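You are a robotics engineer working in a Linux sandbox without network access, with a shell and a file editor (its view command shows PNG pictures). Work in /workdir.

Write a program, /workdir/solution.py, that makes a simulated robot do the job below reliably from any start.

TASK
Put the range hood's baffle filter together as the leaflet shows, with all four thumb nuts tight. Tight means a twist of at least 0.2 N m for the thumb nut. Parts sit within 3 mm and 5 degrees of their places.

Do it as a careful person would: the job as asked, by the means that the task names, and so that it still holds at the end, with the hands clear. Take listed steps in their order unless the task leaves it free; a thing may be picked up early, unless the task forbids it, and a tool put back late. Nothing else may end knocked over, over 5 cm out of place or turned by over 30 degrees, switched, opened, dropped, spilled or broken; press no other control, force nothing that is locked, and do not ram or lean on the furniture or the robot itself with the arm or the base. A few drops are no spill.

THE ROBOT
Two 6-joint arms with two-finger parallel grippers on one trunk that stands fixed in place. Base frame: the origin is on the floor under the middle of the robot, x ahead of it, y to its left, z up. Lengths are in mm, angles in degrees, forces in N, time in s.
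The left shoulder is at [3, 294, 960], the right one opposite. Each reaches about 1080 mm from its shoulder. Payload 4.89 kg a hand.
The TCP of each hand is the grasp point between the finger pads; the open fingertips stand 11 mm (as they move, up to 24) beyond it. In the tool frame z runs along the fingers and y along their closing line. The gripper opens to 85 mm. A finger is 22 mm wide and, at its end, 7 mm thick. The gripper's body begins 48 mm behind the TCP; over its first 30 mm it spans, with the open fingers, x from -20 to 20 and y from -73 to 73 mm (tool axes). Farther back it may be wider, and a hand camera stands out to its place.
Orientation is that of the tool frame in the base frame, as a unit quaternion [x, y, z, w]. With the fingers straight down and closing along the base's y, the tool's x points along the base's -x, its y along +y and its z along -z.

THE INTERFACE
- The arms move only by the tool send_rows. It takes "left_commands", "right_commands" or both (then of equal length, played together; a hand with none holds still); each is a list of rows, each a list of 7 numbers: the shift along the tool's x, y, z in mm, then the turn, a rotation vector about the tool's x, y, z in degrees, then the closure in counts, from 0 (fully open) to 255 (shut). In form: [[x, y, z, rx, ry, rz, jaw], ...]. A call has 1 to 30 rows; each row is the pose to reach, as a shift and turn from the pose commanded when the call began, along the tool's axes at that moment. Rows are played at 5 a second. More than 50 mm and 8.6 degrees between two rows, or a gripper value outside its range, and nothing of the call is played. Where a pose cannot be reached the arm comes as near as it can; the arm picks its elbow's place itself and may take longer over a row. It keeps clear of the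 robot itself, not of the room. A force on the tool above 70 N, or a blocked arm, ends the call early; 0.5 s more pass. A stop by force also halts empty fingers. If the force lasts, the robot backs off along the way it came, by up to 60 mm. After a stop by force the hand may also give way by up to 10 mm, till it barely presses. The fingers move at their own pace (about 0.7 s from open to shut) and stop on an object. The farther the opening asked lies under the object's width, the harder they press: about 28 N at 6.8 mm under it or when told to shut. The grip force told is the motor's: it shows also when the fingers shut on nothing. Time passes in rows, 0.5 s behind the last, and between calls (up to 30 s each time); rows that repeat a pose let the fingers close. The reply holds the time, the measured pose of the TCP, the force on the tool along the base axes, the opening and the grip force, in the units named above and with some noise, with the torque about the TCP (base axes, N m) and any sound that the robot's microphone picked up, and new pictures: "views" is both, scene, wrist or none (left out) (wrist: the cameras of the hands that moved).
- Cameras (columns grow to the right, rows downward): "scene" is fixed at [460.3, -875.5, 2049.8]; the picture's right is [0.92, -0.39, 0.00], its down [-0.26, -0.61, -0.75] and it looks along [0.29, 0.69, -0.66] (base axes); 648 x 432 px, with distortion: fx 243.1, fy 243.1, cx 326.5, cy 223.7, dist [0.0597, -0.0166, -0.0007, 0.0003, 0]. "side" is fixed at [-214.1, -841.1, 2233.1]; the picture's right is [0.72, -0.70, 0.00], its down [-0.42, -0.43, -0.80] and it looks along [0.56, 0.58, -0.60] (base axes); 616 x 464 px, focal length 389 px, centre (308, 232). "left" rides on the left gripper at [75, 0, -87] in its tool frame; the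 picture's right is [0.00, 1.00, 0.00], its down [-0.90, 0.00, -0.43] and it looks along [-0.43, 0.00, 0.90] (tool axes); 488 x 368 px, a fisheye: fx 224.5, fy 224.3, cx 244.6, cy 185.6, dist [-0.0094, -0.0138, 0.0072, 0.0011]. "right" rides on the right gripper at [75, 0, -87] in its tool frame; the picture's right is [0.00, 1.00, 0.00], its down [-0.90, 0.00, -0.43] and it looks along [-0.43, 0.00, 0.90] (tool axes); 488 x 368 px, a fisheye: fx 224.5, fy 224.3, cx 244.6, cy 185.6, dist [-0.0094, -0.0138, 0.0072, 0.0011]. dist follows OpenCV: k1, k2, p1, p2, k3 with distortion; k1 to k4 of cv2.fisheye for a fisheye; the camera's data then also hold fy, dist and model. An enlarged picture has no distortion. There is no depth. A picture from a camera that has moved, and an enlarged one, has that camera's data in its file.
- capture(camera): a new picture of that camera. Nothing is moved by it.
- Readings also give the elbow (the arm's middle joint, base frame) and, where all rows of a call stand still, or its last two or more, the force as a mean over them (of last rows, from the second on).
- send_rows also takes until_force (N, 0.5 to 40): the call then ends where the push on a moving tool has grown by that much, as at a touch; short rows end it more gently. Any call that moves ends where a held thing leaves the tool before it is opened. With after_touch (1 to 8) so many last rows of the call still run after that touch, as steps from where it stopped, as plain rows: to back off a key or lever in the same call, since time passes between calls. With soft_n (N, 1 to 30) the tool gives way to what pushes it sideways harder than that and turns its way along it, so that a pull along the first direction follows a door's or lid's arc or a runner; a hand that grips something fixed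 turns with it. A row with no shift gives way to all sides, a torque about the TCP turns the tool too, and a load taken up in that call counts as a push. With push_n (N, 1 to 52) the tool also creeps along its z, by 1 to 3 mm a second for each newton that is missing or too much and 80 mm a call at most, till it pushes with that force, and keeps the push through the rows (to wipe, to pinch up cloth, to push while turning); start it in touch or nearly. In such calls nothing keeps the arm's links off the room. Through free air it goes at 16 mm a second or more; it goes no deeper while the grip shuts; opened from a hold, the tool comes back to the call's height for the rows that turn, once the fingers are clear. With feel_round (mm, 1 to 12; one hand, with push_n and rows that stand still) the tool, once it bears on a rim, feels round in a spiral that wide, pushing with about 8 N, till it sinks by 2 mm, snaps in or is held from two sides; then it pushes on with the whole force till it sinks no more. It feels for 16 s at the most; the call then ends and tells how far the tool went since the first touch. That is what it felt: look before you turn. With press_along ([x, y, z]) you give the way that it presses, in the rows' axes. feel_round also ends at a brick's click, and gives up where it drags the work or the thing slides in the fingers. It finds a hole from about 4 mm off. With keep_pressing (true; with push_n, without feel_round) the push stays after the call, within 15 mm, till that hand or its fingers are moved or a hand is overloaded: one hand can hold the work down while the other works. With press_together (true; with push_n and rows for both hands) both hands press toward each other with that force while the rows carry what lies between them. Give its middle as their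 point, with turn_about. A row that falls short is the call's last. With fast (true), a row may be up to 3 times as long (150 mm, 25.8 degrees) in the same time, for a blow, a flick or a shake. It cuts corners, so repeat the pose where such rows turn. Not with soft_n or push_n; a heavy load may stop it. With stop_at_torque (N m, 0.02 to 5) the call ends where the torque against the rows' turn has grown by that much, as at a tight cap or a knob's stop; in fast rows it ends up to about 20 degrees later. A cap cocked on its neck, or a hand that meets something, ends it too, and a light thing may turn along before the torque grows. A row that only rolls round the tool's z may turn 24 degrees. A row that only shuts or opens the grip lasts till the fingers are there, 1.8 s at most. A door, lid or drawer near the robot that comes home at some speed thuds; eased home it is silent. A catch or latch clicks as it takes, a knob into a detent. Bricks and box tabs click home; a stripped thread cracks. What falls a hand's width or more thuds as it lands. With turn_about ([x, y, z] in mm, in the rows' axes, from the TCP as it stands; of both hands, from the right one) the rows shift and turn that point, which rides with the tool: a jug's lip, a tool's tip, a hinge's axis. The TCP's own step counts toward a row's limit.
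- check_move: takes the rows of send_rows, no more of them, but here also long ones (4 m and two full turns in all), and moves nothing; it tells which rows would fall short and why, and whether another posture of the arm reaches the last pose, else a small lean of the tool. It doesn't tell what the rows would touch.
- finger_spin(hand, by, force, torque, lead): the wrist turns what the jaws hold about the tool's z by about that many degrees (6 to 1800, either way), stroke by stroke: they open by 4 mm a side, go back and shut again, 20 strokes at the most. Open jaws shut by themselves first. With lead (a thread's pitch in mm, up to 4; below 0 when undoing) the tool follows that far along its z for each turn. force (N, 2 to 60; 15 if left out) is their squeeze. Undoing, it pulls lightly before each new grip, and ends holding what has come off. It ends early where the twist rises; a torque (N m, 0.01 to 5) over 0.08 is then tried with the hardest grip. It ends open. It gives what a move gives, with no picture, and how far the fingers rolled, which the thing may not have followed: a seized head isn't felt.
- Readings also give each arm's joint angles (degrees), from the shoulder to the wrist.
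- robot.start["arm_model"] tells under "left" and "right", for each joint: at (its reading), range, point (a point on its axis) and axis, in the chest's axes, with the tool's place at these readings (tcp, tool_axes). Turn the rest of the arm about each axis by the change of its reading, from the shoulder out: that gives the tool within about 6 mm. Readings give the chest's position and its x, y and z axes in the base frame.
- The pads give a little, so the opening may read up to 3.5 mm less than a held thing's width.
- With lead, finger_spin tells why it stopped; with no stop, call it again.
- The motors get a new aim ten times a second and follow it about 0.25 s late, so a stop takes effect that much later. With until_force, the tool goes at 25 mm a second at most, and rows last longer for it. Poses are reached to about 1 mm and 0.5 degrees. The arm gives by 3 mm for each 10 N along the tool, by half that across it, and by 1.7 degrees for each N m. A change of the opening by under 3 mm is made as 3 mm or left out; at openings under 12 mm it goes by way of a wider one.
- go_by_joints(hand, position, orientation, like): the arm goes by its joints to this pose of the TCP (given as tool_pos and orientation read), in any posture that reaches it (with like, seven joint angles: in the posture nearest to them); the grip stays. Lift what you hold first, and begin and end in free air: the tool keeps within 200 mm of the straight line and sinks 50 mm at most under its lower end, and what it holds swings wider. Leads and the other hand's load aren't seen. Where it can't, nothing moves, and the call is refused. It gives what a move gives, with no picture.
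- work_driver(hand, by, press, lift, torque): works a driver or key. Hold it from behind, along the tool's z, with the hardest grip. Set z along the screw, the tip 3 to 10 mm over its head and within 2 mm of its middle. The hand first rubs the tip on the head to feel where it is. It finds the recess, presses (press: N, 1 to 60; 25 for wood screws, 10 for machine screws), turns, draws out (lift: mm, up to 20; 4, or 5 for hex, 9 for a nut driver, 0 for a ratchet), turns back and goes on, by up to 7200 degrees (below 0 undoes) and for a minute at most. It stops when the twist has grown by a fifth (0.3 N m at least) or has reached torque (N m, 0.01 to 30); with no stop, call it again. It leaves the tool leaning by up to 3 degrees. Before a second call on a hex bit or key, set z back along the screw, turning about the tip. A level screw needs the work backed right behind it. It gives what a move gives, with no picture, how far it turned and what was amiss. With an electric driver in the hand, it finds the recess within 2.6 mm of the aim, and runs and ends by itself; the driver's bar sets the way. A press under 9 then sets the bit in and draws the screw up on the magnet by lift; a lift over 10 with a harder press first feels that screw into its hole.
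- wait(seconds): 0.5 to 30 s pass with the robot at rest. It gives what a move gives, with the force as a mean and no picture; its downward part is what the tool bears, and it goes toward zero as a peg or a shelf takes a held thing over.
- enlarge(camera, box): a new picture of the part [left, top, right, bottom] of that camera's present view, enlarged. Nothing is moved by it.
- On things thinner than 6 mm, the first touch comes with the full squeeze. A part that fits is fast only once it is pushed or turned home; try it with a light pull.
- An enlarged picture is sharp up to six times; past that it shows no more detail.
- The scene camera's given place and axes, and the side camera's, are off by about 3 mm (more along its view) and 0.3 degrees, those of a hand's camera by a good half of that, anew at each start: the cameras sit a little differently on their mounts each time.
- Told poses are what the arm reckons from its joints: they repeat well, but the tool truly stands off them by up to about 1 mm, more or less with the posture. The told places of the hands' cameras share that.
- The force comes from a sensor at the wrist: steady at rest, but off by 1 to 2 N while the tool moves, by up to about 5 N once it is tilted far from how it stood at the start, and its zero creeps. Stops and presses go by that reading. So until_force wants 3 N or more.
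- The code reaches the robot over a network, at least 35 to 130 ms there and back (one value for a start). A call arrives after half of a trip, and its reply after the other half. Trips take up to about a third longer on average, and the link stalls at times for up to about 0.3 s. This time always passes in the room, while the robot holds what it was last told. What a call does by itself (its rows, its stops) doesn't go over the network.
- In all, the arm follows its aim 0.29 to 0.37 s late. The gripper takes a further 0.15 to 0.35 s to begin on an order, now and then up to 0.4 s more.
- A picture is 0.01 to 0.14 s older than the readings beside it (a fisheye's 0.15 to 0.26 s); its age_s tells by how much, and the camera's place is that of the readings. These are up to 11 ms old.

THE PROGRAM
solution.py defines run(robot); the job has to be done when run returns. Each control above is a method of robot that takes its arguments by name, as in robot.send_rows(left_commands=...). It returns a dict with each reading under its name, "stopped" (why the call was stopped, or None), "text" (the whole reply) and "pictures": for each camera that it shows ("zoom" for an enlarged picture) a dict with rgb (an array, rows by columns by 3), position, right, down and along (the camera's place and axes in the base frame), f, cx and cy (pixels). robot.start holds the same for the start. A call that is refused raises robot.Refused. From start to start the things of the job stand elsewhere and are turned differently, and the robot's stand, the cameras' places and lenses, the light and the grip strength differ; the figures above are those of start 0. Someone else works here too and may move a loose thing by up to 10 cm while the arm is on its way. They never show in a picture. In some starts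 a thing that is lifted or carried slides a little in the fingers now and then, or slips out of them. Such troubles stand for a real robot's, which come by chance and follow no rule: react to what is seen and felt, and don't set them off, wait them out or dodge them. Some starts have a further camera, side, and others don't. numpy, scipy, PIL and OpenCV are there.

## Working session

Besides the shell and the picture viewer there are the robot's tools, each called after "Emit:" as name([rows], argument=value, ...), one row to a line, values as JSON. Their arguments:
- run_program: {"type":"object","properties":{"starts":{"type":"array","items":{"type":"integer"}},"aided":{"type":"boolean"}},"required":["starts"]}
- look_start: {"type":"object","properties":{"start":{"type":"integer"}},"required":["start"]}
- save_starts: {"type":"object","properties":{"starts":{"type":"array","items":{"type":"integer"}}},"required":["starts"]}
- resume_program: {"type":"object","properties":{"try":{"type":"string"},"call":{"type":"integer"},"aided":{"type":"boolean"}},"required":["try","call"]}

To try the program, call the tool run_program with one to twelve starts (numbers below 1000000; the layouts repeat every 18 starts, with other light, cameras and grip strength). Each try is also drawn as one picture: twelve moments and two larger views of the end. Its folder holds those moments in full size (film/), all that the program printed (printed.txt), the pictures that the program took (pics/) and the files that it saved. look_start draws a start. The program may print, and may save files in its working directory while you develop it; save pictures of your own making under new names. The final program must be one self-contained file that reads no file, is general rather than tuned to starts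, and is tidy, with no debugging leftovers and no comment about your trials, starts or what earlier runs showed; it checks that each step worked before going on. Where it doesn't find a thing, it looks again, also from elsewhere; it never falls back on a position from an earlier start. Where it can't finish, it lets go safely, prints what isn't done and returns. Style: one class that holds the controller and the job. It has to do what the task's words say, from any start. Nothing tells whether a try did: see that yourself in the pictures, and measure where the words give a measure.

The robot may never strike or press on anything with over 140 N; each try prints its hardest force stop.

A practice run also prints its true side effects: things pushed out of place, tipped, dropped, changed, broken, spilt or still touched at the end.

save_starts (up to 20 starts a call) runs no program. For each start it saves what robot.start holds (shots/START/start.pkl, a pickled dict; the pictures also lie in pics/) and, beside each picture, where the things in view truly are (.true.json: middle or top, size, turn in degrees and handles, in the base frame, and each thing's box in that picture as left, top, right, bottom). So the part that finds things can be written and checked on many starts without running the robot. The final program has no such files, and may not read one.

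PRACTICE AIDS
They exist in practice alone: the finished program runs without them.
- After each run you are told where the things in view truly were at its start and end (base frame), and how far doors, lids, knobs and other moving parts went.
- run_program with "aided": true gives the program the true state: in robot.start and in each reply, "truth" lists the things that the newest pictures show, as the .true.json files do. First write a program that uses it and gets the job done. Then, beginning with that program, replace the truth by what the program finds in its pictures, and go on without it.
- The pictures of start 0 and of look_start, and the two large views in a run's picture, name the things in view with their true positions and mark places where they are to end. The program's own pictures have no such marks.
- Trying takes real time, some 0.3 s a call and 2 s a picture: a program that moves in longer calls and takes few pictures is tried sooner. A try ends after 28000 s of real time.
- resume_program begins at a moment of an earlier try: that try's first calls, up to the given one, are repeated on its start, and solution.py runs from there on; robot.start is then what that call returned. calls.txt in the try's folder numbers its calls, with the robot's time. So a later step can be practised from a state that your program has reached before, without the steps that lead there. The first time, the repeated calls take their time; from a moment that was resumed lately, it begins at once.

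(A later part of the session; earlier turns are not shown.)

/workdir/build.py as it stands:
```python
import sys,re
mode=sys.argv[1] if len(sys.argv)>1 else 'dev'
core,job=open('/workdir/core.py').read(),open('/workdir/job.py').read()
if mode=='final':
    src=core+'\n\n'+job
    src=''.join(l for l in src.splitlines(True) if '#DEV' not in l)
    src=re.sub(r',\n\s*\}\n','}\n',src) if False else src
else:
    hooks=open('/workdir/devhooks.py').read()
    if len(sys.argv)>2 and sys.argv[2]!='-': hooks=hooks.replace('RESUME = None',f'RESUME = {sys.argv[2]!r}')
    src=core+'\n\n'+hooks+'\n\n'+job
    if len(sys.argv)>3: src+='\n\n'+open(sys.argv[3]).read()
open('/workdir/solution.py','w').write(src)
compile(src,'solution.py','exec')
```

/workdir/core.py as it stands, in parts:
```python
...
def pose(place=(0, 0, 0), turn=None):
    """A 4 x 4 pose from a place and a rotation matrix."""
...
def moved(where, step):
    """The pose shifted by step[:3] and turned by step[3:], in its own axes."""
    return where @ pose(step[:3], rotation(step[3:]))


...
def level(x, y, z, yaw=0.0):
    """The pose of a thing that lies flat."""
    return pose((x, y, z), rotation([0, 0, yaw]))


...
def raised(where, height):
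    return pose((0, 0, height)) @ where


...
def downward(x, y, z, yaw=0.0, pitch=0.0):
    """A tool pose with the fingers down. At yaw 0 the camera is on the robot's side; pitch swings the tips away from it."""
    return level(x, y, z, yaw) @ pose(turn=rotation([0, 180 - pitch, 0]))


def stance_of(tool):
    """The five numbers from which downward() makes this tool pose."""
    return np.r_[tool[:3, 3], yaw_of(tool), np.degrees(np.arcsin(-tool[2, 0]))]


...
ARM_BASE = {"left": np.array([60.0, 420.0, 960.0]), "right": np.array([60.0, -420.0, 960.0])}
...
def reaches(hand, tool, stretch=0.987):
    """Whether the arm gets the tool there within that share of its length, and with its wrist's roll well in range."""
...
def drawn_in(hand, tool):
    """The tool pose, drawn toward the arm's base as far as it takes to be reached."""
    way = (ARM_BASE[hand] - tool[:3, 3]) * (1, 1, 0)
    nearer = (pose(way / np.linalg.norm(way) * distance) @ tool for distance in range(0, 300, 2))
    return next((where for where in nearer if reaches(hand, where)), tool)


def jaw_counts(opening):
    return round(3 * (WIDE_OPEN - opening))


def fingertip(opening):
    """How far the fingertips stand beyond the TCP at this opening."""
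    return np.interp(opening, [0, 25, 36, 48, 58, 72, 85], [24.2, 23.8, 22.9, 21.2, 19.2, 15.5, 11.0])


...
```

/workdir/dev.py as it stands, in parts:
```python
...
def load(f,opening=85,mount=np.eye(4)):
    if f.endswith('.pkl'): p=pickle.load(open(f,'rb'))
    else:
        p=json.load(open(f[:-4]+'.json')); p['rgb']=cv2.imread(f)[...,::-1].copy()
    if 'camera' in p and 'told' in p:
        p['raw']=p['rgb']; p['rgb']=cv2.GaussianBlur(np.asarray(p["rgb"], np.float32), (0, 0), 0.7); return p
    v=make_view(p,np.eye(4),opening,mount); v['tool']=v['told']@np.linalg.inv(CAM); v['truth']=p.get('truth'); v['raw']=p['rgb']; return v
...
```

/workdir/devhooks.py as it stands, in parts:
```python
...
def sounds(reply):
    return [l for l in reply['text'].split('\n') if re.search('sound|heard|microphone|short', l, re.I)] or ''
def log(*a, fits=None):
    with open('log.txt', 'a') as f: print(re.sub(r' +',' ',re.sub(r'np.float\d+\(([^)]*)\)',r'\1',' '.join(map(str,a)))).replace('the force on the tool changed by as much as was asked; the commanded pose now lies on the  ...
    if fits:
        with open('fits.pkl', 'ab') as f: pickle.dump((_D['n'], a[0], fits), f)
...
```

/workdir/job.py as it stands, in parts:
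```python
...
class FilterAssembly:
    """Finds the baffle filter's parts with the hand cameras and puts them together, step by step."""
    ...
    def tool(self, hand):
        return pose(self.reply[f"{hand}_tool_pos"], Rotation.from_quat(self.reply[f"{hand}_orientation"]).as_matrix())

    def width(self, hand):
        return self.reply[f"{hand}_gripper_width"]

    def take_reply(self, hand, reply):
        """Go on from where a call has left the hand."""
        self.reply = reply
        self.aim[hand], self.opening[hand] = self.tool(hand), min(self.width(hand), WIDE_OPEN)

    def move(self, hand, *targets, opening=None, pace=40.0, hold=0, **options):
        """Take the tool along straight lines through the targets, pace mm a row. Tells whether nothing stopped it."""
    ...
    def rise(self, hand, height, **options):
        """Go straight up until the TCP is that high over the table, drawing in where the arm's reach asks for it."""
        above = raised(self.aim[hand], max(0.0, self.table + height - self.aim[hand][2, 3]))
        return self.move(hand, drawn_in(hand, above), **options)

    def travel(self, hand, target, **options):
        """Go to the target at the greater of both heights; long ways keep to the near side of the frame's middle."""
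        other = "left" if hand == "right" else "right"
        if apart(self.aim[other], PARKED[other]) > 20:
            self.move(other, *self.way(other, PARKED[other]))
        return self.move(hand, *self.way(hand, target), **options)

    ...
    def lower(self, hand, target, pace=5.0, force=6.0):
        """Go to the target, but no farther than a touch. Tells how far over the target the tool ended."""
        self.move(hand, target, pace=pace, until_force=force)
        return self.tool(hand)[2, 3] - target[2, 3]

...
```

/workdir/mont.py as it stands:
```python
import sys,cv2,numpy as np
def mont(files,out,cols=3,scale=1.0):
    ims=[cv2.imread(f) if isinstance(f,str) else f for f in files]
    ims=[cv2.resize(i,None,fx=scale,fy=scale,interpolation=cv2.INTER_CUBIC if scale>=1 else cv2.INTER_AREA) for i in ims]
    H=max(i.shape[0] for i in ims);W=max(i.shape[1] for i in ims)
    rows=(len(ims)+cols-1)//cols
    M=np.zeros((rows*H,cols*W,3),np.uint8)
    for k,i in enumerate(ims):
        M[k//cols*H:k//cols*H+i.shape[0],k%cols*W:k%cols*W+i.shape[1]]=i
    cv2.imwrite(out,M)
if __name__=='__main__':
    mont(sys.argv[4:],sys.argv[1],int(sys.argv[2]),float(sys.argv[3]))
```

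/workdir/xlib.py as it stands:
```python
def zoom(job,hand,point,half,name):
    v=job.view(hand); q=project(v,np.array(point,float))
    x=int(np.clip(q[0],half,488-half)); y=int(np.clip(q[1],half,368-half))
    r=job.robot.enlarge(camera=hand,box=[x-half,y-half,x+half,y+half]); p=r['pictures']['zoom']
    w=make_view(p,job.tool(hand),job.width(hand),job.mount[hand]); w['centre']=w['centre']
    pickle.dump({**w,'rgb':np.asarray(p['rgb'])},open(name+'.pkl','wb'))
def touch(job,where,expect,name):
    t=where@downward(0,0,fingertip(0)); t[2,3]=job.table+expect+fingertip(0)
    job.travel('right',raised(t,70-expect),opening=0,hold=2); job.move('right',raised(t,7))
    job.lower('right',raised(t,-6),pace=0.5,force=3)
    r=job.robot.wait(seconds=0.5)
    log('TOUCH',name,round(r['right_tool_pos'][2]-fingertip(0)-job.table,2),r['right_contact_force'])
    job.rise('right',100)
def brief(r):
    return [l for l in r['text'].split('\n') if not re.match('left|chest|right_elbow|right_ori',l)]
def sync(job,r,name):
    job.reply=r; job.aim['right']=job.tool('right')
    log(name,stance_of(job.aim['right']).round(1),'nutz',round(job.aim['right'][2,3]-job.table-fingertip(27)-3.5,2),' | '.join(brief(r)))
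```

```bash
cd /workdir && cut -c1-700 runs/020_start13/log.txt; ls runs/020_start13/pics | tail -8; cat zz.py
```

```text
start ['clock: 255.8', 'left_tool_pos: [937.9, 181.9, 790.1]', 'left_orientation: [0.14, 0.99, 0.0, 0.001]', 'left_contact_force: [-0.4, 0.4, 0.1]', 'left_mean force: [-0.3, 0.38, -0.02]', 'left_torque: [-0.07, -0.07, 0.02]', 'left_gripper_width: 44.4', 'left_gripper_force: 0.1', 'left_joint angles: [6.7, 74.4, 0.0, 21.8, 96.3, 90.0, -9.4]', 'left_elbow: [466.2, 365.1, 1074.0]', "left joints allow a turn about the tool's z of: [160.0, -180.0]"]
 move left [937.9 182.3 768.3 -15.8 0. ] miss [-0.6 -0.66 -4.9 -0.18 -0.44 -0.17] F [-0.6, 0.0, -0.3] T [-0.03, -0.09, 0.01] w 44.4 0.0 None 257.5 
down ['clock: 257.5', 'left_tool_pos: [938.3, 181.5, 773.2]', 'left_orientation: [0.136, 0.991, 0.001, 0.004]', 'left_contact_force: [-0.6, 0.0, -0.3]', 'left_torque: [-0.03, -0.09, 0.01]', 'left_gripper_width: 44.4', 'left_gripper_force: 0.0', 'left_joint angles: [6.7, 75.1, 0.0, 23.0, 98.5, 90.0, -8.9]', 'left_elbow: [466.9, 365.1, 1069.0]', "left joints allow a turn about the tool's z of: [160.0, -180.0]", 'the left forearm leant on something, up to 15 N']
wait ['clock: 259.1', 'left_tool_pos: [938.3, 181.4, 773.1]', 'left_orientation: [0.136, 0.991, 0.0, 0.005]', 'left_contact_force: [-0.5, -0.1, -0.2]', 'left_mean force: [-0.45, 0.03, -0.16]', 'left_torque: [-0.01, -0.07, 0.01]', 'left_gripper_width: 44.4', 'left_gripper_force: 0.0', 'left_joint angles: [6.7, 75.1, 0.0, 23.0, 98.6, 90.0, -8.9]', 'left_elbow: [466.9, 365.1, 1069.0]', 'the left forearm leant on something, up to 15 N']
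wait ['clock: 261.7', 'left_tool_pos: [938.3, 181.4, 773.1]', 'left_orientation: [0.136, 0.991, 0.0, 0.005]', 'left_contact_force: [-0.6, -0.2, -0.2]', 'left_mean force: [-0.4, 0.05, -0.13]', 'left_torque: [0.0, -0.09, 0.01]', 'left_gripper_width: 44.4', 'left_gripper_force: 0.0', 'left_joint angles: [6.7, 75.1, 0.0, 23.0, 98.6, 90.0, -8.9]', 'left_elbow: [466.9, 365.1, 1069.0]', 'the left forearm leant on something, up to 15 N']
 move left [937.9 182.3 768.3 -15.8 0. ] miss [ 1.01 0.65 4.4 -0.13 0.71 -0.17] F [-0.4, -0.2, -0.2] T [0.01, -0.05, -0.01] w 44.4 0.0 None 263.4 
again ['clock: 263.4', 'left_tool_pos: [937.1, 183.2, 763.9]', 'left_orientation: [0.136, 0.991, 0.002, -0.006]', 'left_contact_force: [-0.4, -0.2, -0.2]', 'left_mean force: [-0.24, -0.24, -0.32]', 'left_torque: [0.01, -0.05, -0.01]', 'left_gripper_width: 44.4', 'left_gripper_force: 0.0', 'left_joint angles: [6.7, 76.3, 0.0, 21.5, 97.2, 90.2, -9.0]', 'left_elbow: [469.1, 365.0, 1060.9]', "left joints allow a turn about the tool's z of: [160.0, -180.0]", 'the left forearm leant on something, up to 16 N']
 move left [937.9 182.3 828.3 -15.8 0. ] miss [-0.08 0.44 3.2 -0.13 0.71 -0.17] F [-0.1, 0.1, -0.7] T [-0.02, -0.02, -0.01] w 44.4 0.0 None 265.4 
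up ['clock: 265.4', 'left_tool_pos: [938.1, 182.7, 825.1]', 'left_orientation: [0.136, 0.991, 0.002, -0.006]', 'left_contact_force: [-0.1, 0.1, -0.7]', 'left_mean force: [-0.36, 0.03, -0.34]', 'left_torque: [-0.02, -0.02, -0.01]', 'left_gripper_width: 44.4', 'left_gripper_force: 0.0', 'left_joint angles: [6.7, 74.9, 0.0, 15.5, 89.7, 90.2, -8.9]', 'left_elbow: [467.0, 365.0, 1071.2]', "left joints allow a turn about the tool's z of: [160.0, -180.0]"]
 move left [900. 190. 810. -15.8 0. ] miss [ 0.59 0.25 2.1 0.14 0.21 -0.17] F [-0.3, 0.4, -0.1] T [-0.06, -0.03, 0.0] w 44.4 0.2 None 267.1 
 view 1
 move left [940. 190. 810. -15.8 0. ] miss [ 0.64 0.44 2. 0.14 0.21 -0.17] F [-0.6, 0.1, -0.1] T [-0.04, -0.08, -0.01] w 44.4 0.0 None 268.9 
 view 2
138_left.json
138_left.png
139_zoom.json
139_zoom.png
140_left.json
140_left.png
141_zoom.json
141_zoom.png
import sys
from dev import *
run=glob.glob(f'/workdir/runs/{sys.argv[1]}*')[0]
ims=[]
for n in sys.argv[3:]:
    v=load(f'{run}/{n}.pkl'); im=v['raw'][...,::-1].copy(); cv2.putText(im,n,(5,18),0,.6,(0,255,255),2); ims.append(im)
mont(ims,'/workdir/v/b.png',int(sys.argv[2]))
```

```bash
cd /workdir && ls runs/020_start13/pics | tail -14 | grep png; python3 mont.py v/a.png 2 1.0 $(ls runs/020_start13/pics/*zoom.png)
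```

```text
134_scene.png
135_zoom.png
136_zoom.png
138_left.png
139_zoom.png
140_left.png
141_zoom.png
```

View /workdir/v/a.png

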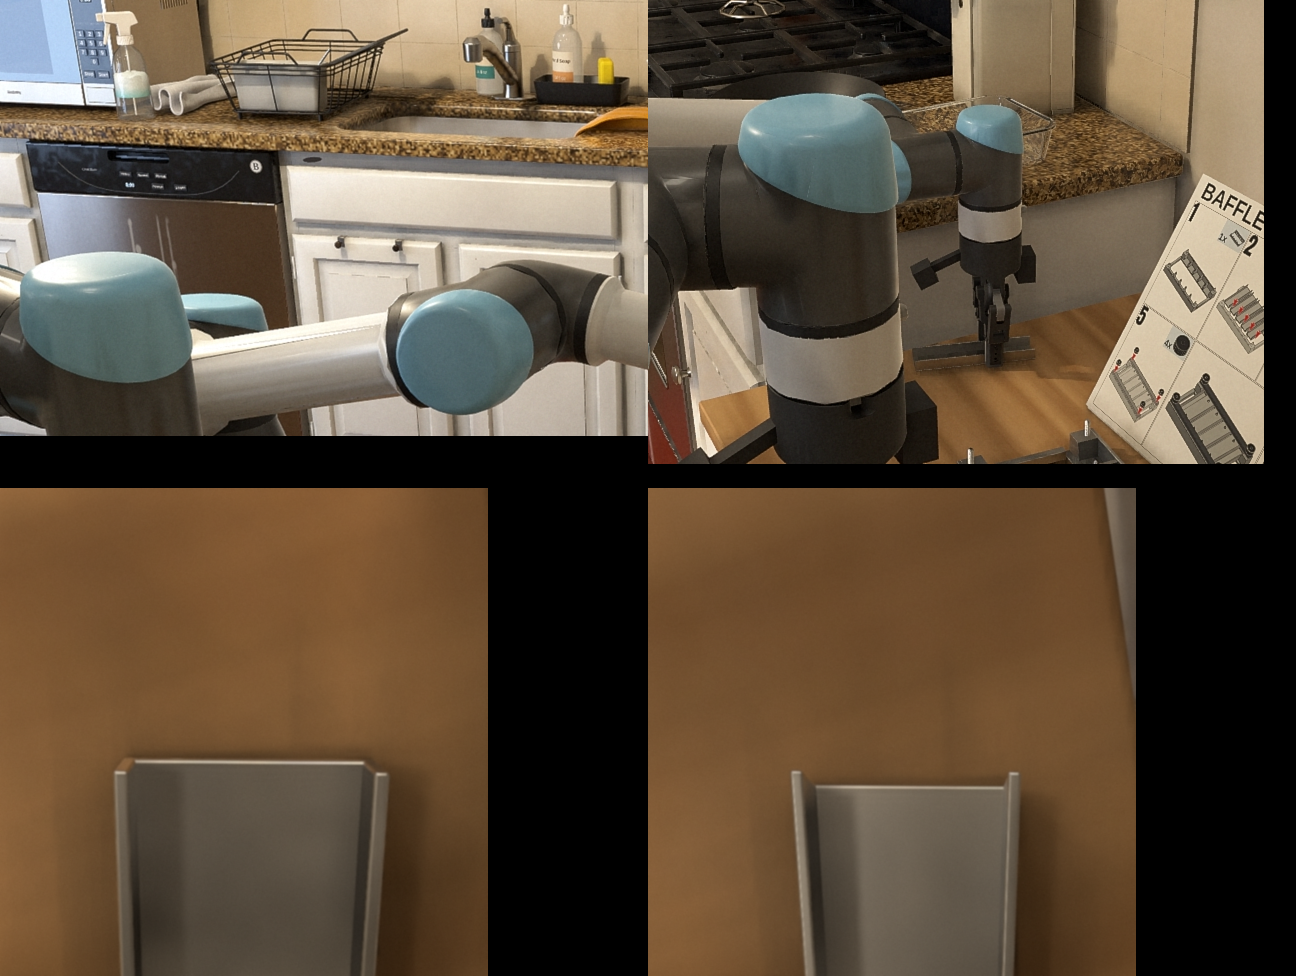

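```bash
cd /workdir && sed -i "s/'sound|heard|microphone|short'/'sound|heard|microphone|short|leant|touch(ed|es) '/" devhooks.py && cat > e2.py <<'E'
exec(open('/workdir/xlib.py').read())
def run(robot):
    job=FilterAssembly(robot); job.__dict__.update(pickle.load(open('/workdir/s13_4.pkl','rb')))
    for h in ARM_BASE: job.aim[h]=job.tool(h)
    def tr(n):
        job.move('right',hold=1,views='wrist')
        T=job.reply['truth']; T=T['things'] if isinstance(T,dict) else T
        log(n,[(t['name'][-6:],t['centre'],t['yaw'],t['tilt']) for t in T if 'trough' in t['name'] and t['centre'][1]>-50 or 'cover' in t['name']])
    def tips(x,y,z,yaw,pitch):
        lean=np.sin(np.radians(pitch))
        return moved(level(x,y,job.table+z,yaw)@downward(11*lean*0,0,11*lean,0,pitch),(0,0,-fingertip(0),0,0,0))
    def drag(p,z,yaw,pitch,goal,**o):
        t=tips(*p,z,yaw,pitch); log('reach',reaches('right',t))
        job.travel('right',drawn_in('right',raised(t,70)),opening=0,hold=2); tr('before')
        job.move('right',raised(t,18),pace=15)
        log('short',job.lower('right',raised(t,-5),pace=2,force=5))
        end=pose((*goal,0))@job.aim['right']
        if o: o['press_along']=[float(v) for v in -job.aim['right'][2,:3]]
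        job.move('right',end,pace=8,**o)
        log(brief(job.reply))
        job.rise('right',100); tr('after')
    drag((880,198),1.8,35,40,(-100,-60),push_n=6)
    drag((901,-443),15,0,25,(-70,-30),push_n=6)
    drag((695,-522),15,0,25,(0,40))
E
python3 build.py dev - e2.py
```

```text
(no output)
```

Emit:
resume_program(try="019_start13", call=93, aided=true)

```text
start 13: the program ran to its end; ended at 283 s after 21 calls; force stops 0; side effects: none; picture: runs/021_start13/film.png
truly, at the start (base frame, mm): filter frame middle [858.0, -179.0, 763.0], turned -94.0 degrees; grease trough middle [710.0, -5.0, 747.0], turned -89.0 degrees; grease trough middle [889.0, 32.0, 747.0], turned 69.0 degrees; grease trough middle [700.0, 199.0, 747.0], turned -80.0 degrees; grease trough middle [916.0, 189.0, 747.0], turned -106.0 degrees; grease trough middle [737.0, 116.0, 747.0], turned 89.0 degrees; baffle cover middle [692.0, -375.0, 747.0], turned -86.0 degrees; baffle cover middle [695.0, -522.0, 747.0], turned -4.0 degrees; baffle cover middle [861.0, -372.0, 747.0], turned -85.0 degrees; baffle cover middle [901.0, -443.0, 747.0], turned -93.0 degrees; clamp bar middle [635.0, -178.0, 744.0], turned -85.0 degrees; clamp bar middle [692.0, -202.0, 744.0], turned -86.0 degrees; thumb nut middle [637.0, -506.0, 748.0], turned -177.0 degrees; thumb nut middle [883.0, -518.0, 748.0], turned -149.0 degrees; thumb nut middle [817.0, -563.0, 748.0], turned -127.0 degrees; thumb nut middle [943.0, -594.0, 748.0], turned -114.0 degrees
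truly, at the end (base frame, mm): filter frame middle [858.0, -179.0, 763.0], turned -94.0 degrees; grease trough middle [852.0, -270.0, 752.0], turned -94.0 degrees; grease trough middle [857.0, -179.0, 752.0], turned 86.0 degrees; grease trough middle [860.0, -133.0, 752.0], turned -94.0 degrees; grease trough middle [816.0, 126.0, 747.0], turned -104.0 degrees; grease trough middle [855.0, -225.0, 752.0], turned 86.0 degrees; baffle cover middle [692.0, -375.0, 747.0], turned -86.0 degrees; baffle cover middle [695.0, -518.0, 747.0], turned -4.0 degrees; baffle cover middle [861.0, -372.0, 747.0], turned -85.0 degrees; baffle cover middle [832.0, -474.0, 747.0], turned -93.0 degrees; clamp bar middle [635.0, -178.0, 744.0], turned -85.0 degrees; clamp bar middle [692.0, -202.0, 744.0], turned -86.0 degrees; thumb nut middle [637.0, -506.0, 748.0], turned -177.0 degrees; thumb nut middle [883.0, -518.0, 748.0], turned -149.0 degrees; thumb nut middle [817.0, -563.0, 748.0], turned -127.0 degrees; thumb nut middle [943.0, -594.0, 748.0], turned -114.0 degrees
```

```bash
cd /workdir && cut -c1-600 runs/021_start13/log.txt; grep -n "CHECKPOINT 11" runs/019_start6/log.txt | cut -c1-60; awk '/CHECKPOINT 11 /,/TROUBLE/' runs/019_start6/log.txt | grep "spin\|insert\|stroke" | cut -c1-330
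```

```text
reach True
 move right [867.3 189.1 836.8 35. 40. ] miss [-1.59 -0.13 -1. -0.07 -0.13 0.09] F [-1.2, 0.0, -0.1] T [0.06, -0.06, -0.12] w 0.0 22.9 None 245.4 
 move right [867.4 189.1 837.3 35. 40. ] miss [-1.11 -0.09 -0.7 -0.08 -0.09 0.08] F [-0.7, -0.1, -0.1] T [0.06, -0.01, -0.09] w 0.0 23.1 None 246.3 
before [('trough', [916.0, 189.0, 747.0], -106.0, 0), (' cover', [692.0, -375.0, 747.0], -86.0, 0), (' cover', [695.0, -522.0, 747.0], -4.0, 0), (' cover', [861.0, -372.0, 747.0], -85.0, 0), (' cover', [901.0, -443.0, 747.0], -93.0, 0)]
 move right [867.3 189.1 784.8 35. 40. ] miss [-0.65 -0.23 -0.75 -0.07 -0.13 0.09] F [-0.6, 0.3, 0.0] T [0.03, 0.01, -0.09] w 0.0 23.5 None 247.8 
 move right [867.3 189.1 761.8 35. 40. ] miss [-3.65 0.17 -3.32 -0.07 -0.13 0.09] F [-0.6, 0.3, 1.3] T [0.08, -0.04, -0.08] w 0.0 19.9 stopped in row 12 (right hand): TOUCH 250.9 
short 4.891060769968931
 move right [767.7 129.6 766.7 35. 40.1] miss [-0.31 -0.29 0.26 0.14 -0.42 -0.05] F [1.5, 1.2, 6.7] T [0.07, -0.12, -0.08] w 0.0 20.3 None 254.7 
['clock: 254.7', 'right_tool_pos: [768.2, 129.6, 766.7]', 'right_contact_force: [1.5, 1.2, 6.7]', 'right_torque: [0.07, -0.12, -0.08]', 'right_gripper_width: 0.0', 'right_gripper_force: 20.3', 'right_joint angles: [28.0, 61.5, 0.0, 73.4, 175.2, 85.5, -5.3]', "right joints allow a turn about the tool's z of: [180.0, -170.0]"]
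 move right [767.7 129.6 839.4 35. 40.1] miss [ 2.43 -0.2 3.05 -0.01 0.13 0.05] F [-0.4, -0.2, -0.3] T [0.1, 0.0, -0.08] w 0.0 23.2 None 255.8 
 move right [767.8 129.6 838.2 35. 40.1] miss [ 1.66 -0.06 2.17 -0.09 -0.04 0.07] F [-0.1, 0.2, -0.3] T [0.05, 0.05, -0.09] w 0.0 23.5 None 256.7 
after [('trough', [816.0, 126.0, 747.0], -104.0, 0), (' cover', [692.0, -375.0, 747.0], -86.0, 0), (' cover', [695.0, -522.0, 747.0], -4.0, 0), (' cover', [861.0, -372.0, 747.0], -85.0, 0), (' cover', [901.0, -443.0, 747.0], -93.0, 0)]
reach True
 move right [ 890.8 -443. 851. -0. 25. ] miss [ 1.1 -0.3 -0.42 0.22 -0.18 -0.05] F [-0.5, -0.4, -0.7] T [0.07, -0.07, -0.02] w 0.0 23.6 None 261.2 
 move right [ 890.4 -443.1 851. -0. 25.1] miss [ 0.81 -0.41 -0.21 0.22 -0.13 -0.06] F [-0.8, -0.4, -0.4] T [0.08, -0.09, 0.0] w 0.0 23.9 None 262.1 
before [('trough', [816.0, 126.0, 747.0], -104.0, 0), (' cover', [692.0, -375.0, 747.0], -86.0, 0), (' cover', [695.0, -522.0, 747.0], -4.0, 0), (' cover', [861.0, -372.0, 747.0], -85.0, 0), (' cover', [901.0, -443.0, 747.0], -93.0, 0)]
 move right [ 890.8 -443. 799. -0. 25. ] miss [ 0.78 0. -0.16 0.22 -0.18 -0.05] F [-0.8, -0.1, -0.2] T [0.05, -0.06, -0.01] w 0.0 23.2 None 263.6 
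 move right [ 890.8 -443. 776. -0. 25. ] miss [-2.38 0.4 -4.32 -0.34 -0.07 0.07] F [-0.7, -0.6, 0.8] T [0.08, -0.04, 0.01] w 0.0 19.8 stopped in row 12 (right hand): TOUCH 266.7 
short 4.918550674565381
 move right [ 821.1 -472.6 780.9 0.1 25.1] miss [-0.19 0.4 0.31 0.12 -0.22 -0.07] F [2.0, 1.2, 6.1] T [0.11, -0.06, -0.01] w 0.0 20.3 None 269.4 
['clock: 269.4', 'right_tool_pos: [821.4, -472.2, 780.7]', 'right_contact_force: [2.0, 1.2, 6.1]', 'right_torque: [0.11, -0.06, -0.01]', 'right_gripper_width: 0.0', 'right_gripper_force: 20.3', 'right_joint angles: [-16.2, 45.5, 0.0, 94.5, 164.4, 83.3, -14.9]', "right joints allow a turn about the tool's z of: [190.0, -160.0]"]
 move right [ 821.1 -472.6 839.4 0.1 25.1] miss [ 2.32 -0.3 3.55 0.12 0.11 -0.07] F [-0.6, -0.6, -0.8] T [0.09, -0.08, 0.0] w 0.0 22.9 None 270.5 
 move right [ 820.9 -472.7 838.1 0.1 25. ] miss [ 1.54 -0.11 2.3 0.12 0.08 -0.07] F [-0.3, -0.1, -0.4] T [0.02, -0.02, -0.02] w 0.0 23.1 None 271.4 
after [('trough', [816.0, 126.0, 747.0], -104.0, 0), (' cover', [692.0, -375.0, 747.0], -86.0, 0), (' cover', [695.0, -522.0, 747.0], -4.0, 0), (' cover', [861.0, -372.0, 747.0], -85.0, 0), (' cover', [832.0, -474.0, 747.0], -93.0, 0)]
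reach True
 move right [ 684.8 -522. 851. -0. 25. ] miss [ 1.28 0.6 1.15 0.22 0.04 -0.05] F [-0.1, -0.8, -0.5] T [0.14, 0.0, 0.01] w 0.0 23.7 None 273.5 
 move right [ 684.6 -521.8 850.5 -0. 25. ] miss [ 0.76 0.42 0.76 0.08 0.03 -0.15] F [-0.4, -0.6, -0.4] T [0.11, -0.04, 0.0] w 0.0 23.3 None 274.4 
before [('trough', [816.0, 126.0, 747.0], -104.0, 0), (' cover', [692.0, -375.0, 747.0], -86.0, 0), (' cover', [695.0, -522.0, 747.0], -4.0, 0), (' cover', [861.0, -372.0, 747.0], -85.0, 0), (' cover', [832.0, -474.0, 747.0], -93.0, 0)]
 move right [ 684.8 -522. 799. -0. 25. ] miss [ 0.62 0.4 0.68 0.09 0.04 -0.14] F [-0.3, -0.9, -0.5] T [0.12, -0.05, 0.02] w 0.0 23.6 None 275.9 
 move right [ 684.8 -522. 776. -0. 25. ] miss [-2.19 0.3 -4.63 0.09 0.04 -0.14] F [-0.8, -0.4, 0.2] T [0.07, -0.11, 0.01] w 0.0 20.3 stopped in row 12 (right hand): TOUCH 279.0 
short 5.118550674565427
 move right [ 684.8 -481.7 781.1 0.1 25. ] miss [-0.19 0.3 0.31 -0.19 0.14 0.13] F [-0.7, -0.6, -0.3] T [0.1, -0.09, 0.01] w 0.0 23.6 None 280.7 
['clock: 280.7', 'right_tool_pos: [685.1, -481.4, 780.9]', 'right_contact_force: [-0.7, -0.6, -0.3]', 'right_torque: [0.1, -0.09, 0.01]', 'right_gripper_width: 0.0', 'right_gripper_force: 23.6', 'right_joint angles: [-21.5, 34.4, 0.0, 118.6, 176.2, 80.9, -19.7]', "right joints allow a turn about the tool's z of: [190.0, -150.0]"]
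 move right [ 684.9 -481.6 839.4 0.1 24.9] miss [-0.06 0.01 0.36 -0.19 0.1 0.12] F [-0.9, -0.6, -1.2] T [0.1, -0.15, -0.01] w 0.0 23.1 None 281.8 
 move right [ 685. -481.6 839.3 0.1 24.9] miss [-0.18 0.11 0.2 -0.2 0.07 0.11] F [-0.6, -0.2, -1.1] T [0.05, -0.1, -0.02] w 0.0 23.0 None 282.7 
after [('trough', [816.0, 126.0, 747.0], -104.0, 0), (' cover', [692.0, -375.0, 747.0], -86.0, 0), (' cover', [695.0, -518.0, 747.0], -4.0, 0), (' cover', [861.0, -372.0, 747.0], -85.0, 0), (' cover', [832.0, -474.0, 747.0], -93.0, 0)]
579:CHECKPOINT 11 clock 609.5 [('nut', 789, -672, 0.63), ('n
insert nut (0, 0) gap 0 short 5.87 [-0.18 -0.15 -5.87 0.27 -0.22 0.14]
 stroke [864.4 -15.8 803.7 -90.5 0.1] [0.1, -0.4, 0.2] [0.0, 0.08, 0.01] 26.5 None 679.9 
 stroke [864.4 -15.6 804.3 101.6 -0. ] [-0.3, 0.0, 0.3] [-0.01, -0.03, -0.02] 37.2 None 682.9 
 stroke [864.4 -15.8 803.8 -90.3 0.1] [-0.6, -0.6, -0.1] [0.03, -0.04, 0.01] 26.8 None 686.3 
 stroke [864.5 -15.5 804.2 101.4 0.2] [0.3, -0.5, 0.0] [0.06, 0.04, -0.01] 36.8 None 689.1 
 stroke [864.4 -15.8 803.8 -90.5 -0.1] [-0.8, -0.7, 0.0] [0.02, -0.07, 0.02] 26.8 None 692.0 
 stroke [864.3 -15.6 804.3 101.4 0.1] [0.1, -0.2, -0.7] [0.03, 0.02, -0.01] 36.8 None 695.0 
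 stroke [864.4 -15.7 803.7 -90.4 0.2] [-0.6, -0.9, 0.5] [0.11, -0.1, 0.01] 26.0 None 698.3 
 stroke [864.4 -15.4 804. 101.8 0.2] [-0.5, -0.2, -0.1] [0.03, -0.07, -0.01] 37.2 None 701.3 
 stroke [864.2 -16.2 803.6 -90.5 -0.1] [-0.7, -1.1, 0.6] [0.1, -0.03, 0.01] 26.8 None 704.9 
 stroke [864.4 -15.9 804.3 101.4 0.1] [-0.1, -0.7, 0.5] [0.1, -0.01, -0.02] 36.8 None 707.8 
 stroke [864.2 -15.3 803.8 -90.3 -0.1] [-0.2, -0.4, 0.0] [0.06, -0.03, 0.02] 26.5 None 711.4 
 stroke [864.2 -15.1 804.1 101.4 0.1] [-0.2, -0.3, 0.3] [0.04, -0.04, -0.01] 37.5 None 714.9 
 stroke [864.3 -15.7 803.6 -90.4 0. ] [-0.8, -1.8, -0.3] [0.2, -0.07, 0.01] 26.8 None 718.2 
 stroke [864.5 -15.4 804.2 101.6 0.1] [0.1, -0.8, 0.7] [0.11, 0.01, -0.01] 36.8 None 721.1 
 stroke [863.9 -15.3 803.8 -90.4 -0. ] [-0.6, -0.9, -0.2] [0.08, -0.02, 0.01] 26.8 None 724.1 
 stroke [863.9 -15. 804.3 101.4 0.2] [0.0, -0.4, 0.2] [0.04, 0.0, -0.03] 36.8 None 727.3 
 stroke [863.9 -15.7 803.9 -90.4 -0. ] [-0.2, -0.3, 0.2] [-0.06, 0.09, 0.02] 26.5 None 730.9 
 stroke [864.3 -15.6 804.4 101.7 0.1] [0.1, -0.5, 0.0] [0.07, 0.02, -0.01] 37.5 None 733.8 
spin [864.5 -14.5 803. -30.9 0.6] ['clock: 778.7', 'right_contact_force: [0.0, -0.5, -0.3]', 'right_gripper_width: 40.8', 'fingers rolled: 400.0', 'strokes: 6'] 
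spin [863.8 -15.3 803.8 -57.7 -0. ] ['clock: 829.3', 'right_contact_force: [0.2, -0.9, -0.4]', 'right_gripper_width: 40.5', 'fingers rolled: 400.0', 'strokes: 6'] 
spin [864.2 -14.8 803.6 -96.6 0.1] ['clock: 889.2', 'right_contact_force: [-0.2, -0.8, -0.1]', 'right_gripper_width: 40.8', 'fingers rolled: 400.0', 'strokes: 7'] 
spin [864.4 -15.7 803.9 -58.6 0.3] ['clock: 948.6', 'right_contact_force: [-0.2, -0.3, 0.0]', 'right_gripper_width: 40.5', 'fingers rolled: 400.0', 'strokes: 6'] 
spin [ 864.4 -14.8 803.7 -117.3 0.4] ['clock: 987.3', 'right_contact_force: [-0.1, -0.5, 0.2]', 'right_gripper_width: 40.8', 'fingers rolled: 400.0', 'strokes: 4'] 
spin [ 864.9 -14.6 804. -117.8 0.2] ['clock: 1018.4', 'right_contact_force: [-0.4, -0.7, 0.3]', 'right_gripper_width: 40.8', 'fingers rolled: 400.0', 'strokes: 3'] 
spin [ 864.2 -15.5 804. -118.2 0. ] ['clock: 1049.3', 'right_contact_force: [0.1, -1.0, 0.5]', 'right_gripper_width: 40.8', 'fingers rolled: 400.0', 'strokes: 3'] 
```

```bash
cd /workdir && grep -n " 733.8\| 609.5" runs/019_start6/calls.txt; cp runs/019_start6/state11.pkl s6_11.pkl; cat > e3.py <<'E'
exec(open('/workdir/xlib.py').read())
def run(robot):
    job=FilterAssembly(robot); job.__dict__.update(pickle.load(open('/workdir/s6_11.pkl','rb')))
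    for h in ARM_BASE: job.aim[h]=job.tool(h)
    def roll(total,step,jaw,hold=2,**o):
        n=max(1,int(round(abs(total)/step)))
        rows=[[0,0,0,0,0,0,jaw]]*o.pop('pre',0)+[[0,0,0,0,0,total*(k+1)/n,jaw] for k in range(n)]+[[0,0,0,0,0,total,jaw]]*hold
        r=robot.send_rows(right_commands=rows,**o); job.take_reply('right',r)
        log('roll',total,stance_of(job.aim['right']).round(1),r['right_torque'],r['right_contact_force'],r['right_gripper_width'],r['right_gripper_force'],r['stopped'],sounds(r),[l for l in r['text'].split('\n') if 'torque' in l and 'right_t' not in l and 'left_t' not in l])
        return r
    def st(n):
        r=robot.send_rows(right_commands=[[0,0,0,0,0,0,jaw_counts(job.width('right'))]],views='wrist')
        T=r['truth']; T=T['things'] if isinstance(T,dict) else T
        log(n,[(t['centre'],t['yaw']) for t in T if 'nut' in t['name'] and t['centre'][2]>770 or 'frame' in t['name']])
    st('begin')
    for k in range(4):
        r=roll(180,7.5,255,pre=3,hold=0,stop_at_torque=0.15)
        if r['stopped']: break
        roll(0,1,jaw_counts(37),hold=0); st('turned')
        roll(-180,24,jaw_counts(37),hold=0)
    for k in range(8): roll(3,3,255)
    roll(0,1,jaw_counts(37),hold=1); st('tight?')
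    roll(-30,10,jaw_counts(37),hold=1)
    roll(0,1,255,hold=3)
    roll(20,1,255,stop_at_torque=0.25,hold=0)
    roll(0,1,255,hold=3)
    roll(0,1,jaw_counts(37),hold=1); st('again')
E
python3 build.py dev - e3.py
```

```text
240:240 609.5 s send_rows
280:280 733.8 s send_rows
```

Emit:
resume_program(try="019_start6", call=280, aided=true)

```text
start 6: the program ran to its end; ended at 774 s after 22 calls; force stops 0; side effects: none; picture: runs/022_start6/film.png
truly, at the start (base frame, mm): filter frame middle [874.0, -135.0, 763.0], turned -89.0 degrees; grease trough middle [710.0, 45.0, 747.0], turned -89.0 degrees; grease trough middle [682.0, 117.0, 747.0], turned -101.0 degrees; grease trough middle [689.0, 222.0, 747.0], turned 78.0 degrees; grease trough middle [894.0, 51.0, 747.0], turned -86.0 degrees; grease trough middle [1017.0, 149.0, 747.0], turned 83.0 degrees; baffle cover middle [722.0, -325.0, 747.0], turned -91.0 degrees; baffle cover middle [717.0, -385.0, 747.0], turned -85.0 degrees; baffle cover middle [890.0, -325.0, 747.0], turned -88.0 degrees; baffle cover middle [943.0, -401.0, 747.0], turned -106.0 degrees; clamp bar middle [623.0, -135.0, 744.0], turned -88.0 degrees; clamp bar middle [735.0, -150.0, 744.0], turned -86.0 degrees; thumb nut middle [700.0, -448.0, 748.0], turned -10.0 degrees; thumb nut middle [628.0, -527.0, 748.0], turned 112.0 degrees; thumb nut middle [819.0, -446.0, 748.0], turned 129.0 degrees; thumb nut middle [605.0, -354.0, 748.0], turned 23.0 degrees
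truly, at the end (base frame, mm): filter frame middle [833.0, -152.0, 763.0], turned -74.0 degrees; grease trough middle [860.0, -241.0, 752.0], turned -74.0 degrees; grease trough middle [847.0, -196.0, 752.0], turned -74.0 degrees; grease trough middle [834.0, -152.0, 752.0], turned 107.0 degrees; grease trough middle [821.0, -108.0, 752.0], turned -74.0 degrees; grease trough middle [808.0, -64.0, 752.0], turned 106.0 degrees; baffle cover middle [828.0, -129.0, 759.0], turned -74.0 degrees; baffle cover middle [853.0, -217.0, 760.0], turned -74.0 degrees; baffle cover middle [815.0, -86.0, 759.0], turned -74.0 degrees; baffle cover middle [841.0, -173.0, 759.0], turned -74.0 degrees; clamp bar middle [899.0, -133.0, 771.0], turned 106.0 degrees; clamp bar middle [768.0, -172.0, 771.0], turned 107.0 degrees; thumb nut middle [700.0, -448.0, 748.0], turned -10.0 degrees; thumb nut middle [628.0, -527.0, 748.0], turned 112.0 degrees; thumb nut middle [864.0, -15.0, 783.0], turned -148.0 degrees; thumb nut middle [605.0, -354.0, 748.0], turned 23.0 degrees
```

```bash
cd /workdir && cut -c1-400 runs/022_start6/log.txt
```

```text
begin [([833.0, -152.0, 763.0], -74.0), ([864.0, -15.0, 784.0], 133.0)]
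roll 180 [863.9 -15.5 803.7 -78.6 0.1] [0.1, 0.04, 0.0] [0.3, -0.8, -0.2] 26.8 24.6 None []
roll 0 [863.9 -15.5 803.8 -78.6 0.1] [0.13, -0.04, -0.02] [-0.3, -0.9, -0.3] 36.8 0.1 None []
turned [([833.0, -152.0, 763.0], -74.0), ([864.0, -15.0, 784.0], -48.0)]
roll -180 [864.5 -15.8 803.9 101.6 -0.1] [0.08, 0.0, -0.01] [0.0, -0.5, -0.1] 36.8 0.1 None []
roll 180 [864. -15.5 804.2 10.3 -0.1] [0.1, 0.06, -0.16] [0.1, -0.7, -0.2] 26.8 24.6 stopped in row 16 (right hand): the torque grew by the amount asked; the commanded pose is now the measured one ['stopped in row 16 (right hand): the torque grew by the amount asked; the commanded pose is now the measured one']
roll 3 [864. -15.5 804.2 7.9 -0.1] [0.12, 0.05, 0.09] [-0.2, -1.4, 0.6] 26.8 25.1 None []
roll 3 [864. -15.5 804.1 4.7 -0.1] [0.12, -0.01, 0.07] [-0.2, 0.4, 0.0] 26.8 24.9 None []
roll 3 [863.9 -15.5 804.1 1.8 -0.1] [0.11, -0.04, 0.09] [-0.5, 0.2, -0.3] 26.8 25.0 None []
roll 3 [863.9 -15.5 804.1 -1.3 -0.1] [0.08, -0.03, 0.03] [-0.1, 0.3, -0.3] 26.5 24.6 None []
roll 3 [863.9 -15.4 804.1 -4.1 -0.1] [0.09, -0.11, 0.07] [-0.6, 0.4, -0.1] 26.5 25.0 None []
roll 3 [863.9 -15.4 804.1 -7.1 -0.1] [0.15, 0.02, 0.09] [-0.8, -0.8, 0.5] 26.0 24.7 None []
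roll 3 [863.9 -15.4 804.1 -10. -0.1] [0.01, -0.05, 0.16] [-0.1, 0.0, 0.0] 26.0 24.7 None []
roll 3 [863.8 -15.4 804.1 -12.9 -0.1] [0.03, 0.06, 0.13] [1.1, -0.4, 0.0] 26.0 24.9 None []
roll 0 [863.8 -15.3 804.1 -13.4 -0.1] [0.08, -0.03, -0.02] [-0.2, -0.5, 0.2] 37.2 0.2 None []
tight? [([833.0, -152.0, 763.0], -74.0), ([864.0, -15.0, 783.0], -147.0)]
roll -30 [863.8 -15.3 804.2 16.7 -0.2] [0.09, 0.09, -0.01] [0.6, -0.5, 0.1] 37.2 0.1 None []
roll 0 [863.9 -15.6 804.2 16.7 -0.2] [0.2, 0.03, -0.08] [0.6, -3.5, 0.9] 26.0 24.9 None []
roll 20 [863.8 -15.6 804.2 15.3 -0.2] [0.05, 0.02, -0.2] [0.1, -0.5, 0.3] 26.0 24.5 stopped in row 4 (right hand): the torque grew by the amount asked; the commanded pose is now the measured one ['stopped in row 4 (right hand): the torque grew by the amount asked; the commanded pose is now the measured one']
roll 0 [863.8 -15.6 804.2 15.7 -0.2] [0.09, 0.14, -0.08] [-0.4, -1.1, 0.7] 26.0 24.6 None []
roll 0 [863.8 -15.6 804.2 15.7 -0.2] [0.05, 0.03, -0.01] [0.2, -0.3, 0.0] 37.2 0.1 None []
again [([833.0, -152.0, 763.0], -74.0), ([864.0, -15.0, 783.0], -148.0)]
```

```bash
cd /workdir && python3 - <<'E'
s=open('e3.py').read()
head=s[:s.index("    st('begin')")]
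open('e3.py','w').write(head+'''
    O=jaw_counts(37)
    roll(192,24,255,pre=1,hold=0); roll(0,1,O,hold=0); roll(-192,24,O,hold=0); st('turned')
    roll(180,5.9*1.2,255,pre=3,hold=0,stop_at_torque=0.08); roll(0,1,O,hold=1); st('touch')
    for th in (0.12,0.16,0.2,0.24,0.28,0.32,0.36,0.4):
        job.move('right',downward(864,-15.5,804,60),opening=37)
        roll(0,1,255,hold=3)
        roll(45,3,255,stop_at_torque=th,hold=0)
        roll(0,1,O,hold=1); st(th)
    for th in (0.22,0.26,0.3):
        job.move('right',downward(864,-15.5,804,60),opening=37)
        r=robot.finger_spin(hand='right',by=60,torque=th,force=60,lead=1); sync(job,r,'spin'); st(th)
''')
E
python3 build.py dev - e3.py
```

```text
(no output)
```

Emit:
resume_program(try="019_start6", call=280, aided=true)

```text
start 6: the program ran to its end; ended at 873 s after 56 calls; force stops 0; side effects: none; picture: runs/023_start6/film.png
truly, at the start (base frame, mm): filter frame middle [874.0, -135.0, 763.0], turned -89.0 degrees; grease trough middle [710.0, 45.0, 747.0], turned -89.0 degrees; grease trough middle [682.0, 117.0, 747.0], turned -101.0 degrees; grease trough middle [689.0, 222.0, 747.0], turned 78.0 degrees; grease trough middle [894.0, 51.0, 747.0], turned -86.0 degrees; grease trough middle [1017.0, 149.0, 747.0], turned 83.0 degrees; baffle cover middle [722.0, -325.0, 747.0], turned -91.0 degrees; baffle cover middle [717.0, -385.0, 747.0], turned -85.0 degrees; baffle cover middle [890.0, -325.0, 747.0], turned -88.0 degrees; baffle cover middle [943.0, -401.0, 747.0], turned -106.0 degrees; clamp bar middle [623.0, -135.0, 744.0], turned -88.0 degrees; clamp bar middle [735.0, -150.0, 744.0], turned -86.0 degrees; thumb nut middle [700.0, -448.0, 748.0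], turned -10.0 degrees; thumb nut middle [628.0, -527.0, 748.0], turned 112.0 degrees; thumb nut middle [819.0, -446.0, 748.0], turned 129.0 degrees; thumb nut middle [605.0, -354.0, 748.0], turned 23.0 degrees
truly, at the end (base frame, mm): filter frame middle [833.0, -152.0, 763.0], turned -73.0 degrees; grease trough middle [860.0, -240.0, 752.0], turned -73.0 degrees; grease trough middle [821.0, -108.0, 752.0], turned -73.0 degrees; grease trough middle [808.0, -63.0, 752.0], turned 106.0 degrees; baffle cover middle [827.0, -129.0, 759.0], turned -74.0 degrees; baffle cover middle [853.0, -217.0, 759.0], turned -73.0 degrees; baffle cover middle [814.0, -86.0, 759.0], turned -74.0 degrees; baffle cover middle [840.0, -173.0, 759.0], turned -74.0 degrees; clamp bar middle [899.0, -133.0, 771.0], turned 106.0 degrees; clamp bar middle [768.0, -172.0, 771.0], turned 107.0 degrees; thumb nut middle [700.0, -448.0, 748.0], turned -10.0 degrees; thumb nut middle [628.0, -527.0, 748.0], turned 112.0 degrees; thumb nut middle [864.0, -15.0, 783.0], turned -157.0 degrees; thumb nut middle [605.0, -354.0, 748.0], turned 23.0 degrees; filter leaflet middle [1089.0, -133.0, 873.0], turned -91.0 degrees
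```

```bash
cd /workdir && grep -v "^ move\|^roll 0 .* 3[67]\.[0-9] 0" runs/023_start6/log.txt | sed "s/the torque grew by the amount asked; the commanded pose is now the measured one/GREW/g; s/\['stopped.*//" | cut -c1-600
```

```text
roll 192 [863.9 -15.4 803.8 -90.5 -0.1] [0.1, -0.01, 0.02] [-0.4, -1.0, 0.2] 26.8 24.5 None []
roll -192 [864.4 -16.2 803.9 101.4 0.3] [0.09, -0.02, 0.0] [-0.1, -0.7, 0.1] 36.8 0.0 None []
turned [([833.0, -152.0, 763.0], -74.0), ([864.0, -15.0, 784.0], -60.0)]
roll 180 [864.1 -15.7 804. 35.2 0.2] [0.07, 0.01, -0.08] [-0.2, -0.8, 0.4] 26.5 24.6 stopped in row 14 (right hand): GREW 
touch [([833.0, -152.0, 763.0], -74.0), ([864.0, -15.0, 783.0], -126.0)]
roll 0 [864.1 -15.6 804.2 59.8 0.2] [0.09, -0.09, -0.01] [-0.3, -0.7, 0.5] 26.8 25.0 None []
roll 45 [864.1 -15.6 804.2 53. 0.2] [0.14, 0.09, -0.12] [0.8, -1.3, -0.1] 26.8 24.5 stopped in row 3 (right hand): GREW 
0.12 [([833.0, -152.0, 763.0], -74.0), ([864.0, -15.0, 783.0], -133.0)]
roll 0 [864.1 -15.5 804.4 60.1 0.2] [-0.01, -0.15, 0.01] [-1.9, 0.0, 1.3] 26.0 24.9 None []
roll 45 [864.1 -15.5 804.4 51.3 0.2] [0.11, 0.0, -0.17] [-0.1, -0.7, -0.2] 26.0 25.0 stopped in row 4 (right hand): GREW 
0.16 [([833.0, -152.0, 763.0], -74.0), ([864.0, -15.0, 783.0], -142.0)]
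roll 0 [864.1 -15.5 803.9 60.1 0.2] [0.09, -0.06, -0.03] [1.2, -0.8, -0.1] 26.8 24.5 None []
roll 45 [864.1 -15.4 803.8 53.1 0.3] [0.09, 0.03, -0.19] [-0.9, 0.3, 0.7] 26.0 24.4 stopped in row 3 (right hand): GREW 
0.2 [([833.0, -152.0, 763.0], -74.0), ([864.0, -15.0, 783.0], -142.0)]
roll 0 [864.2 -15.2 804. 60.1 -0.4] [0.11, -0.01, -0.05] [-1.0, -0.1, 0.2] 26.8 24.7 None []
roll 45 [864.4 -15.2 804. 48.8 0. ] [0.14, 0.07, -0.21] [1.1, -1.0, 0.3] 26.0 24.4 stopped in row 5 (right hand): GREW 
0.24 [([833.0, -152.0, 763.0], -74.0), ([864.0, -15.0, 783.0], -145.0)]
roll 0 [864.1 -15.3 803.9 59.7 0. ] [0.12, 0.05, -0.01] [0.0, -0.5, 0.5] 26.8 25.2 None []
roll 45 [864.2 -15.2 803.9 45.3 0.1] [0.03, -0.01, -0.19] [-0.1, 0.1, 0.1] 26.0 24.3 stopped in row 6 (right hand): GREW 
0.28 [([833.0, -152.0, 763.0], -74.0), ([864.0, -15.0, 783.0], -148.0)]
roll 0 [864.1 -15.1 804.1 60.1 0.1] [-0.01, -0.01, -0.01] [-1.6, 0.6, 1.1] 26.8 24.8 None []
roll 45 [864.3 -15.2 804. 41.4 0.3] [0.09, -0.07, -0.16] [-0.7, -0.5, 0.3] 26.5 24.7 stopped in row 7 (right hand): GREW 
0.32 [([833.0, -152.0, 763.0], -74.0), ([864.0, -15.0, 783.0], -151.0)]
roll 0 [864. -15.6 804.2 60.1 0.2] [0.16, 0.07, -0.01] [-0.4, 0.4, -0.2] 26.8 24.7 None []
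roll 45 [864. -15.6 804.1 15.3 -0.2] [0.09, -0.03, 0.07] [0.0, -0.5, -0.3] 26.5 24.7 None []
0.36 [([833.0, -152.0, 763.0], -74.0), ([864.0, -15.0, 783.0], -155.0)]
roll 0 [864.1 -15.4 804.3 59.8 0.3] [0.22, 0.06, 0.0] [1.1, -1.1, -0.1] 26.8 24.5 None []
roll 45 [864.7 -15.2 804.2 15.1 0.2] [0.11, -0.04, 0.08] [-0.1, -0.9, -0.1] 26.5 25.2 None []
0.4 [([833.0, -152.0, 763.0], -74.0), ([864.0, -15.0, 783.0], -156.0)]
spin [863.6 -15.5 803.6 37. -0.1] nutz 36.76 clock: 835.9 | right_tool_pos: [863.6, -15.5, 803.6] | right_contact_force: [0.3, -0.3, 0.2] | right_mean force: [0.22, -0.4, -0.05] | right_torque: [0.04, 0.04, -0.01] | right_gripper_width: 40.5 | right_gripper_force: 0.0 | right_joint angles: [18.2, 71.0, 0.0, 26.7, 97.5, 90.1, -18.9] | fingers rolled: 20.0 | strokes: 2 | stopped: the twist at the wrist rose to the torque asked for
0.22 [([833.0, -152.0, 763.0], -74.0), ([864.0, -15.0, 783.0], -156.0)]
spin [863.7 -15.4 803.7 36. -0.1] nutz 36.86 clock: 854.0 | right_tool_pos: [863.7, -15.4, 803.7] | right_contact_force: [0.0, -0.7, -0.1] | right_mean force: [-0.12, -0.64, -0.06] | right_torque: [0.11, 0.0, -0.01] | right_gripper_width: 40.5 | right_gripper_force: 0.0 | right_joint angles: [18.2, 71.0, 0.0, 26.6, 97.5, 90.1, -17.9] | fingers rolled: 20.0 | strokes: 2 | stopped: the twist at the wrist rose to the torque asked for
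0.26 [([833.0, -152.0, 763.0], -73.0), ([864.0, -15.0, 783.0], -157.0)]
spin [863.7 -15.3 803.7 34.8 -0.1] nutz 36.86 clock: 871.8 | right_tool_pos: [863.7, -15.3, 803.7] | right_contact_force: [0.2, -0.4, -0.3] | right_mean force: [0.19, -0.5, -0.17] | right_torque: [0.06, 0.03, -0.01] | right_gripper_width: 40.5 | right_gripper_force: 0.1 | right_joint angles: [18.2, 71.0, 0.0, 26.6, 97.5, 90.1, -16.6] | fingers rolled: 19.0 | strokes: 2 | stopped: the twist at the wrist rose to the torque asked for
0.3 [([833.0, -152.0, 763.0], -73.0), ([864.0, -15.0, 783.0], -157.0)]
```

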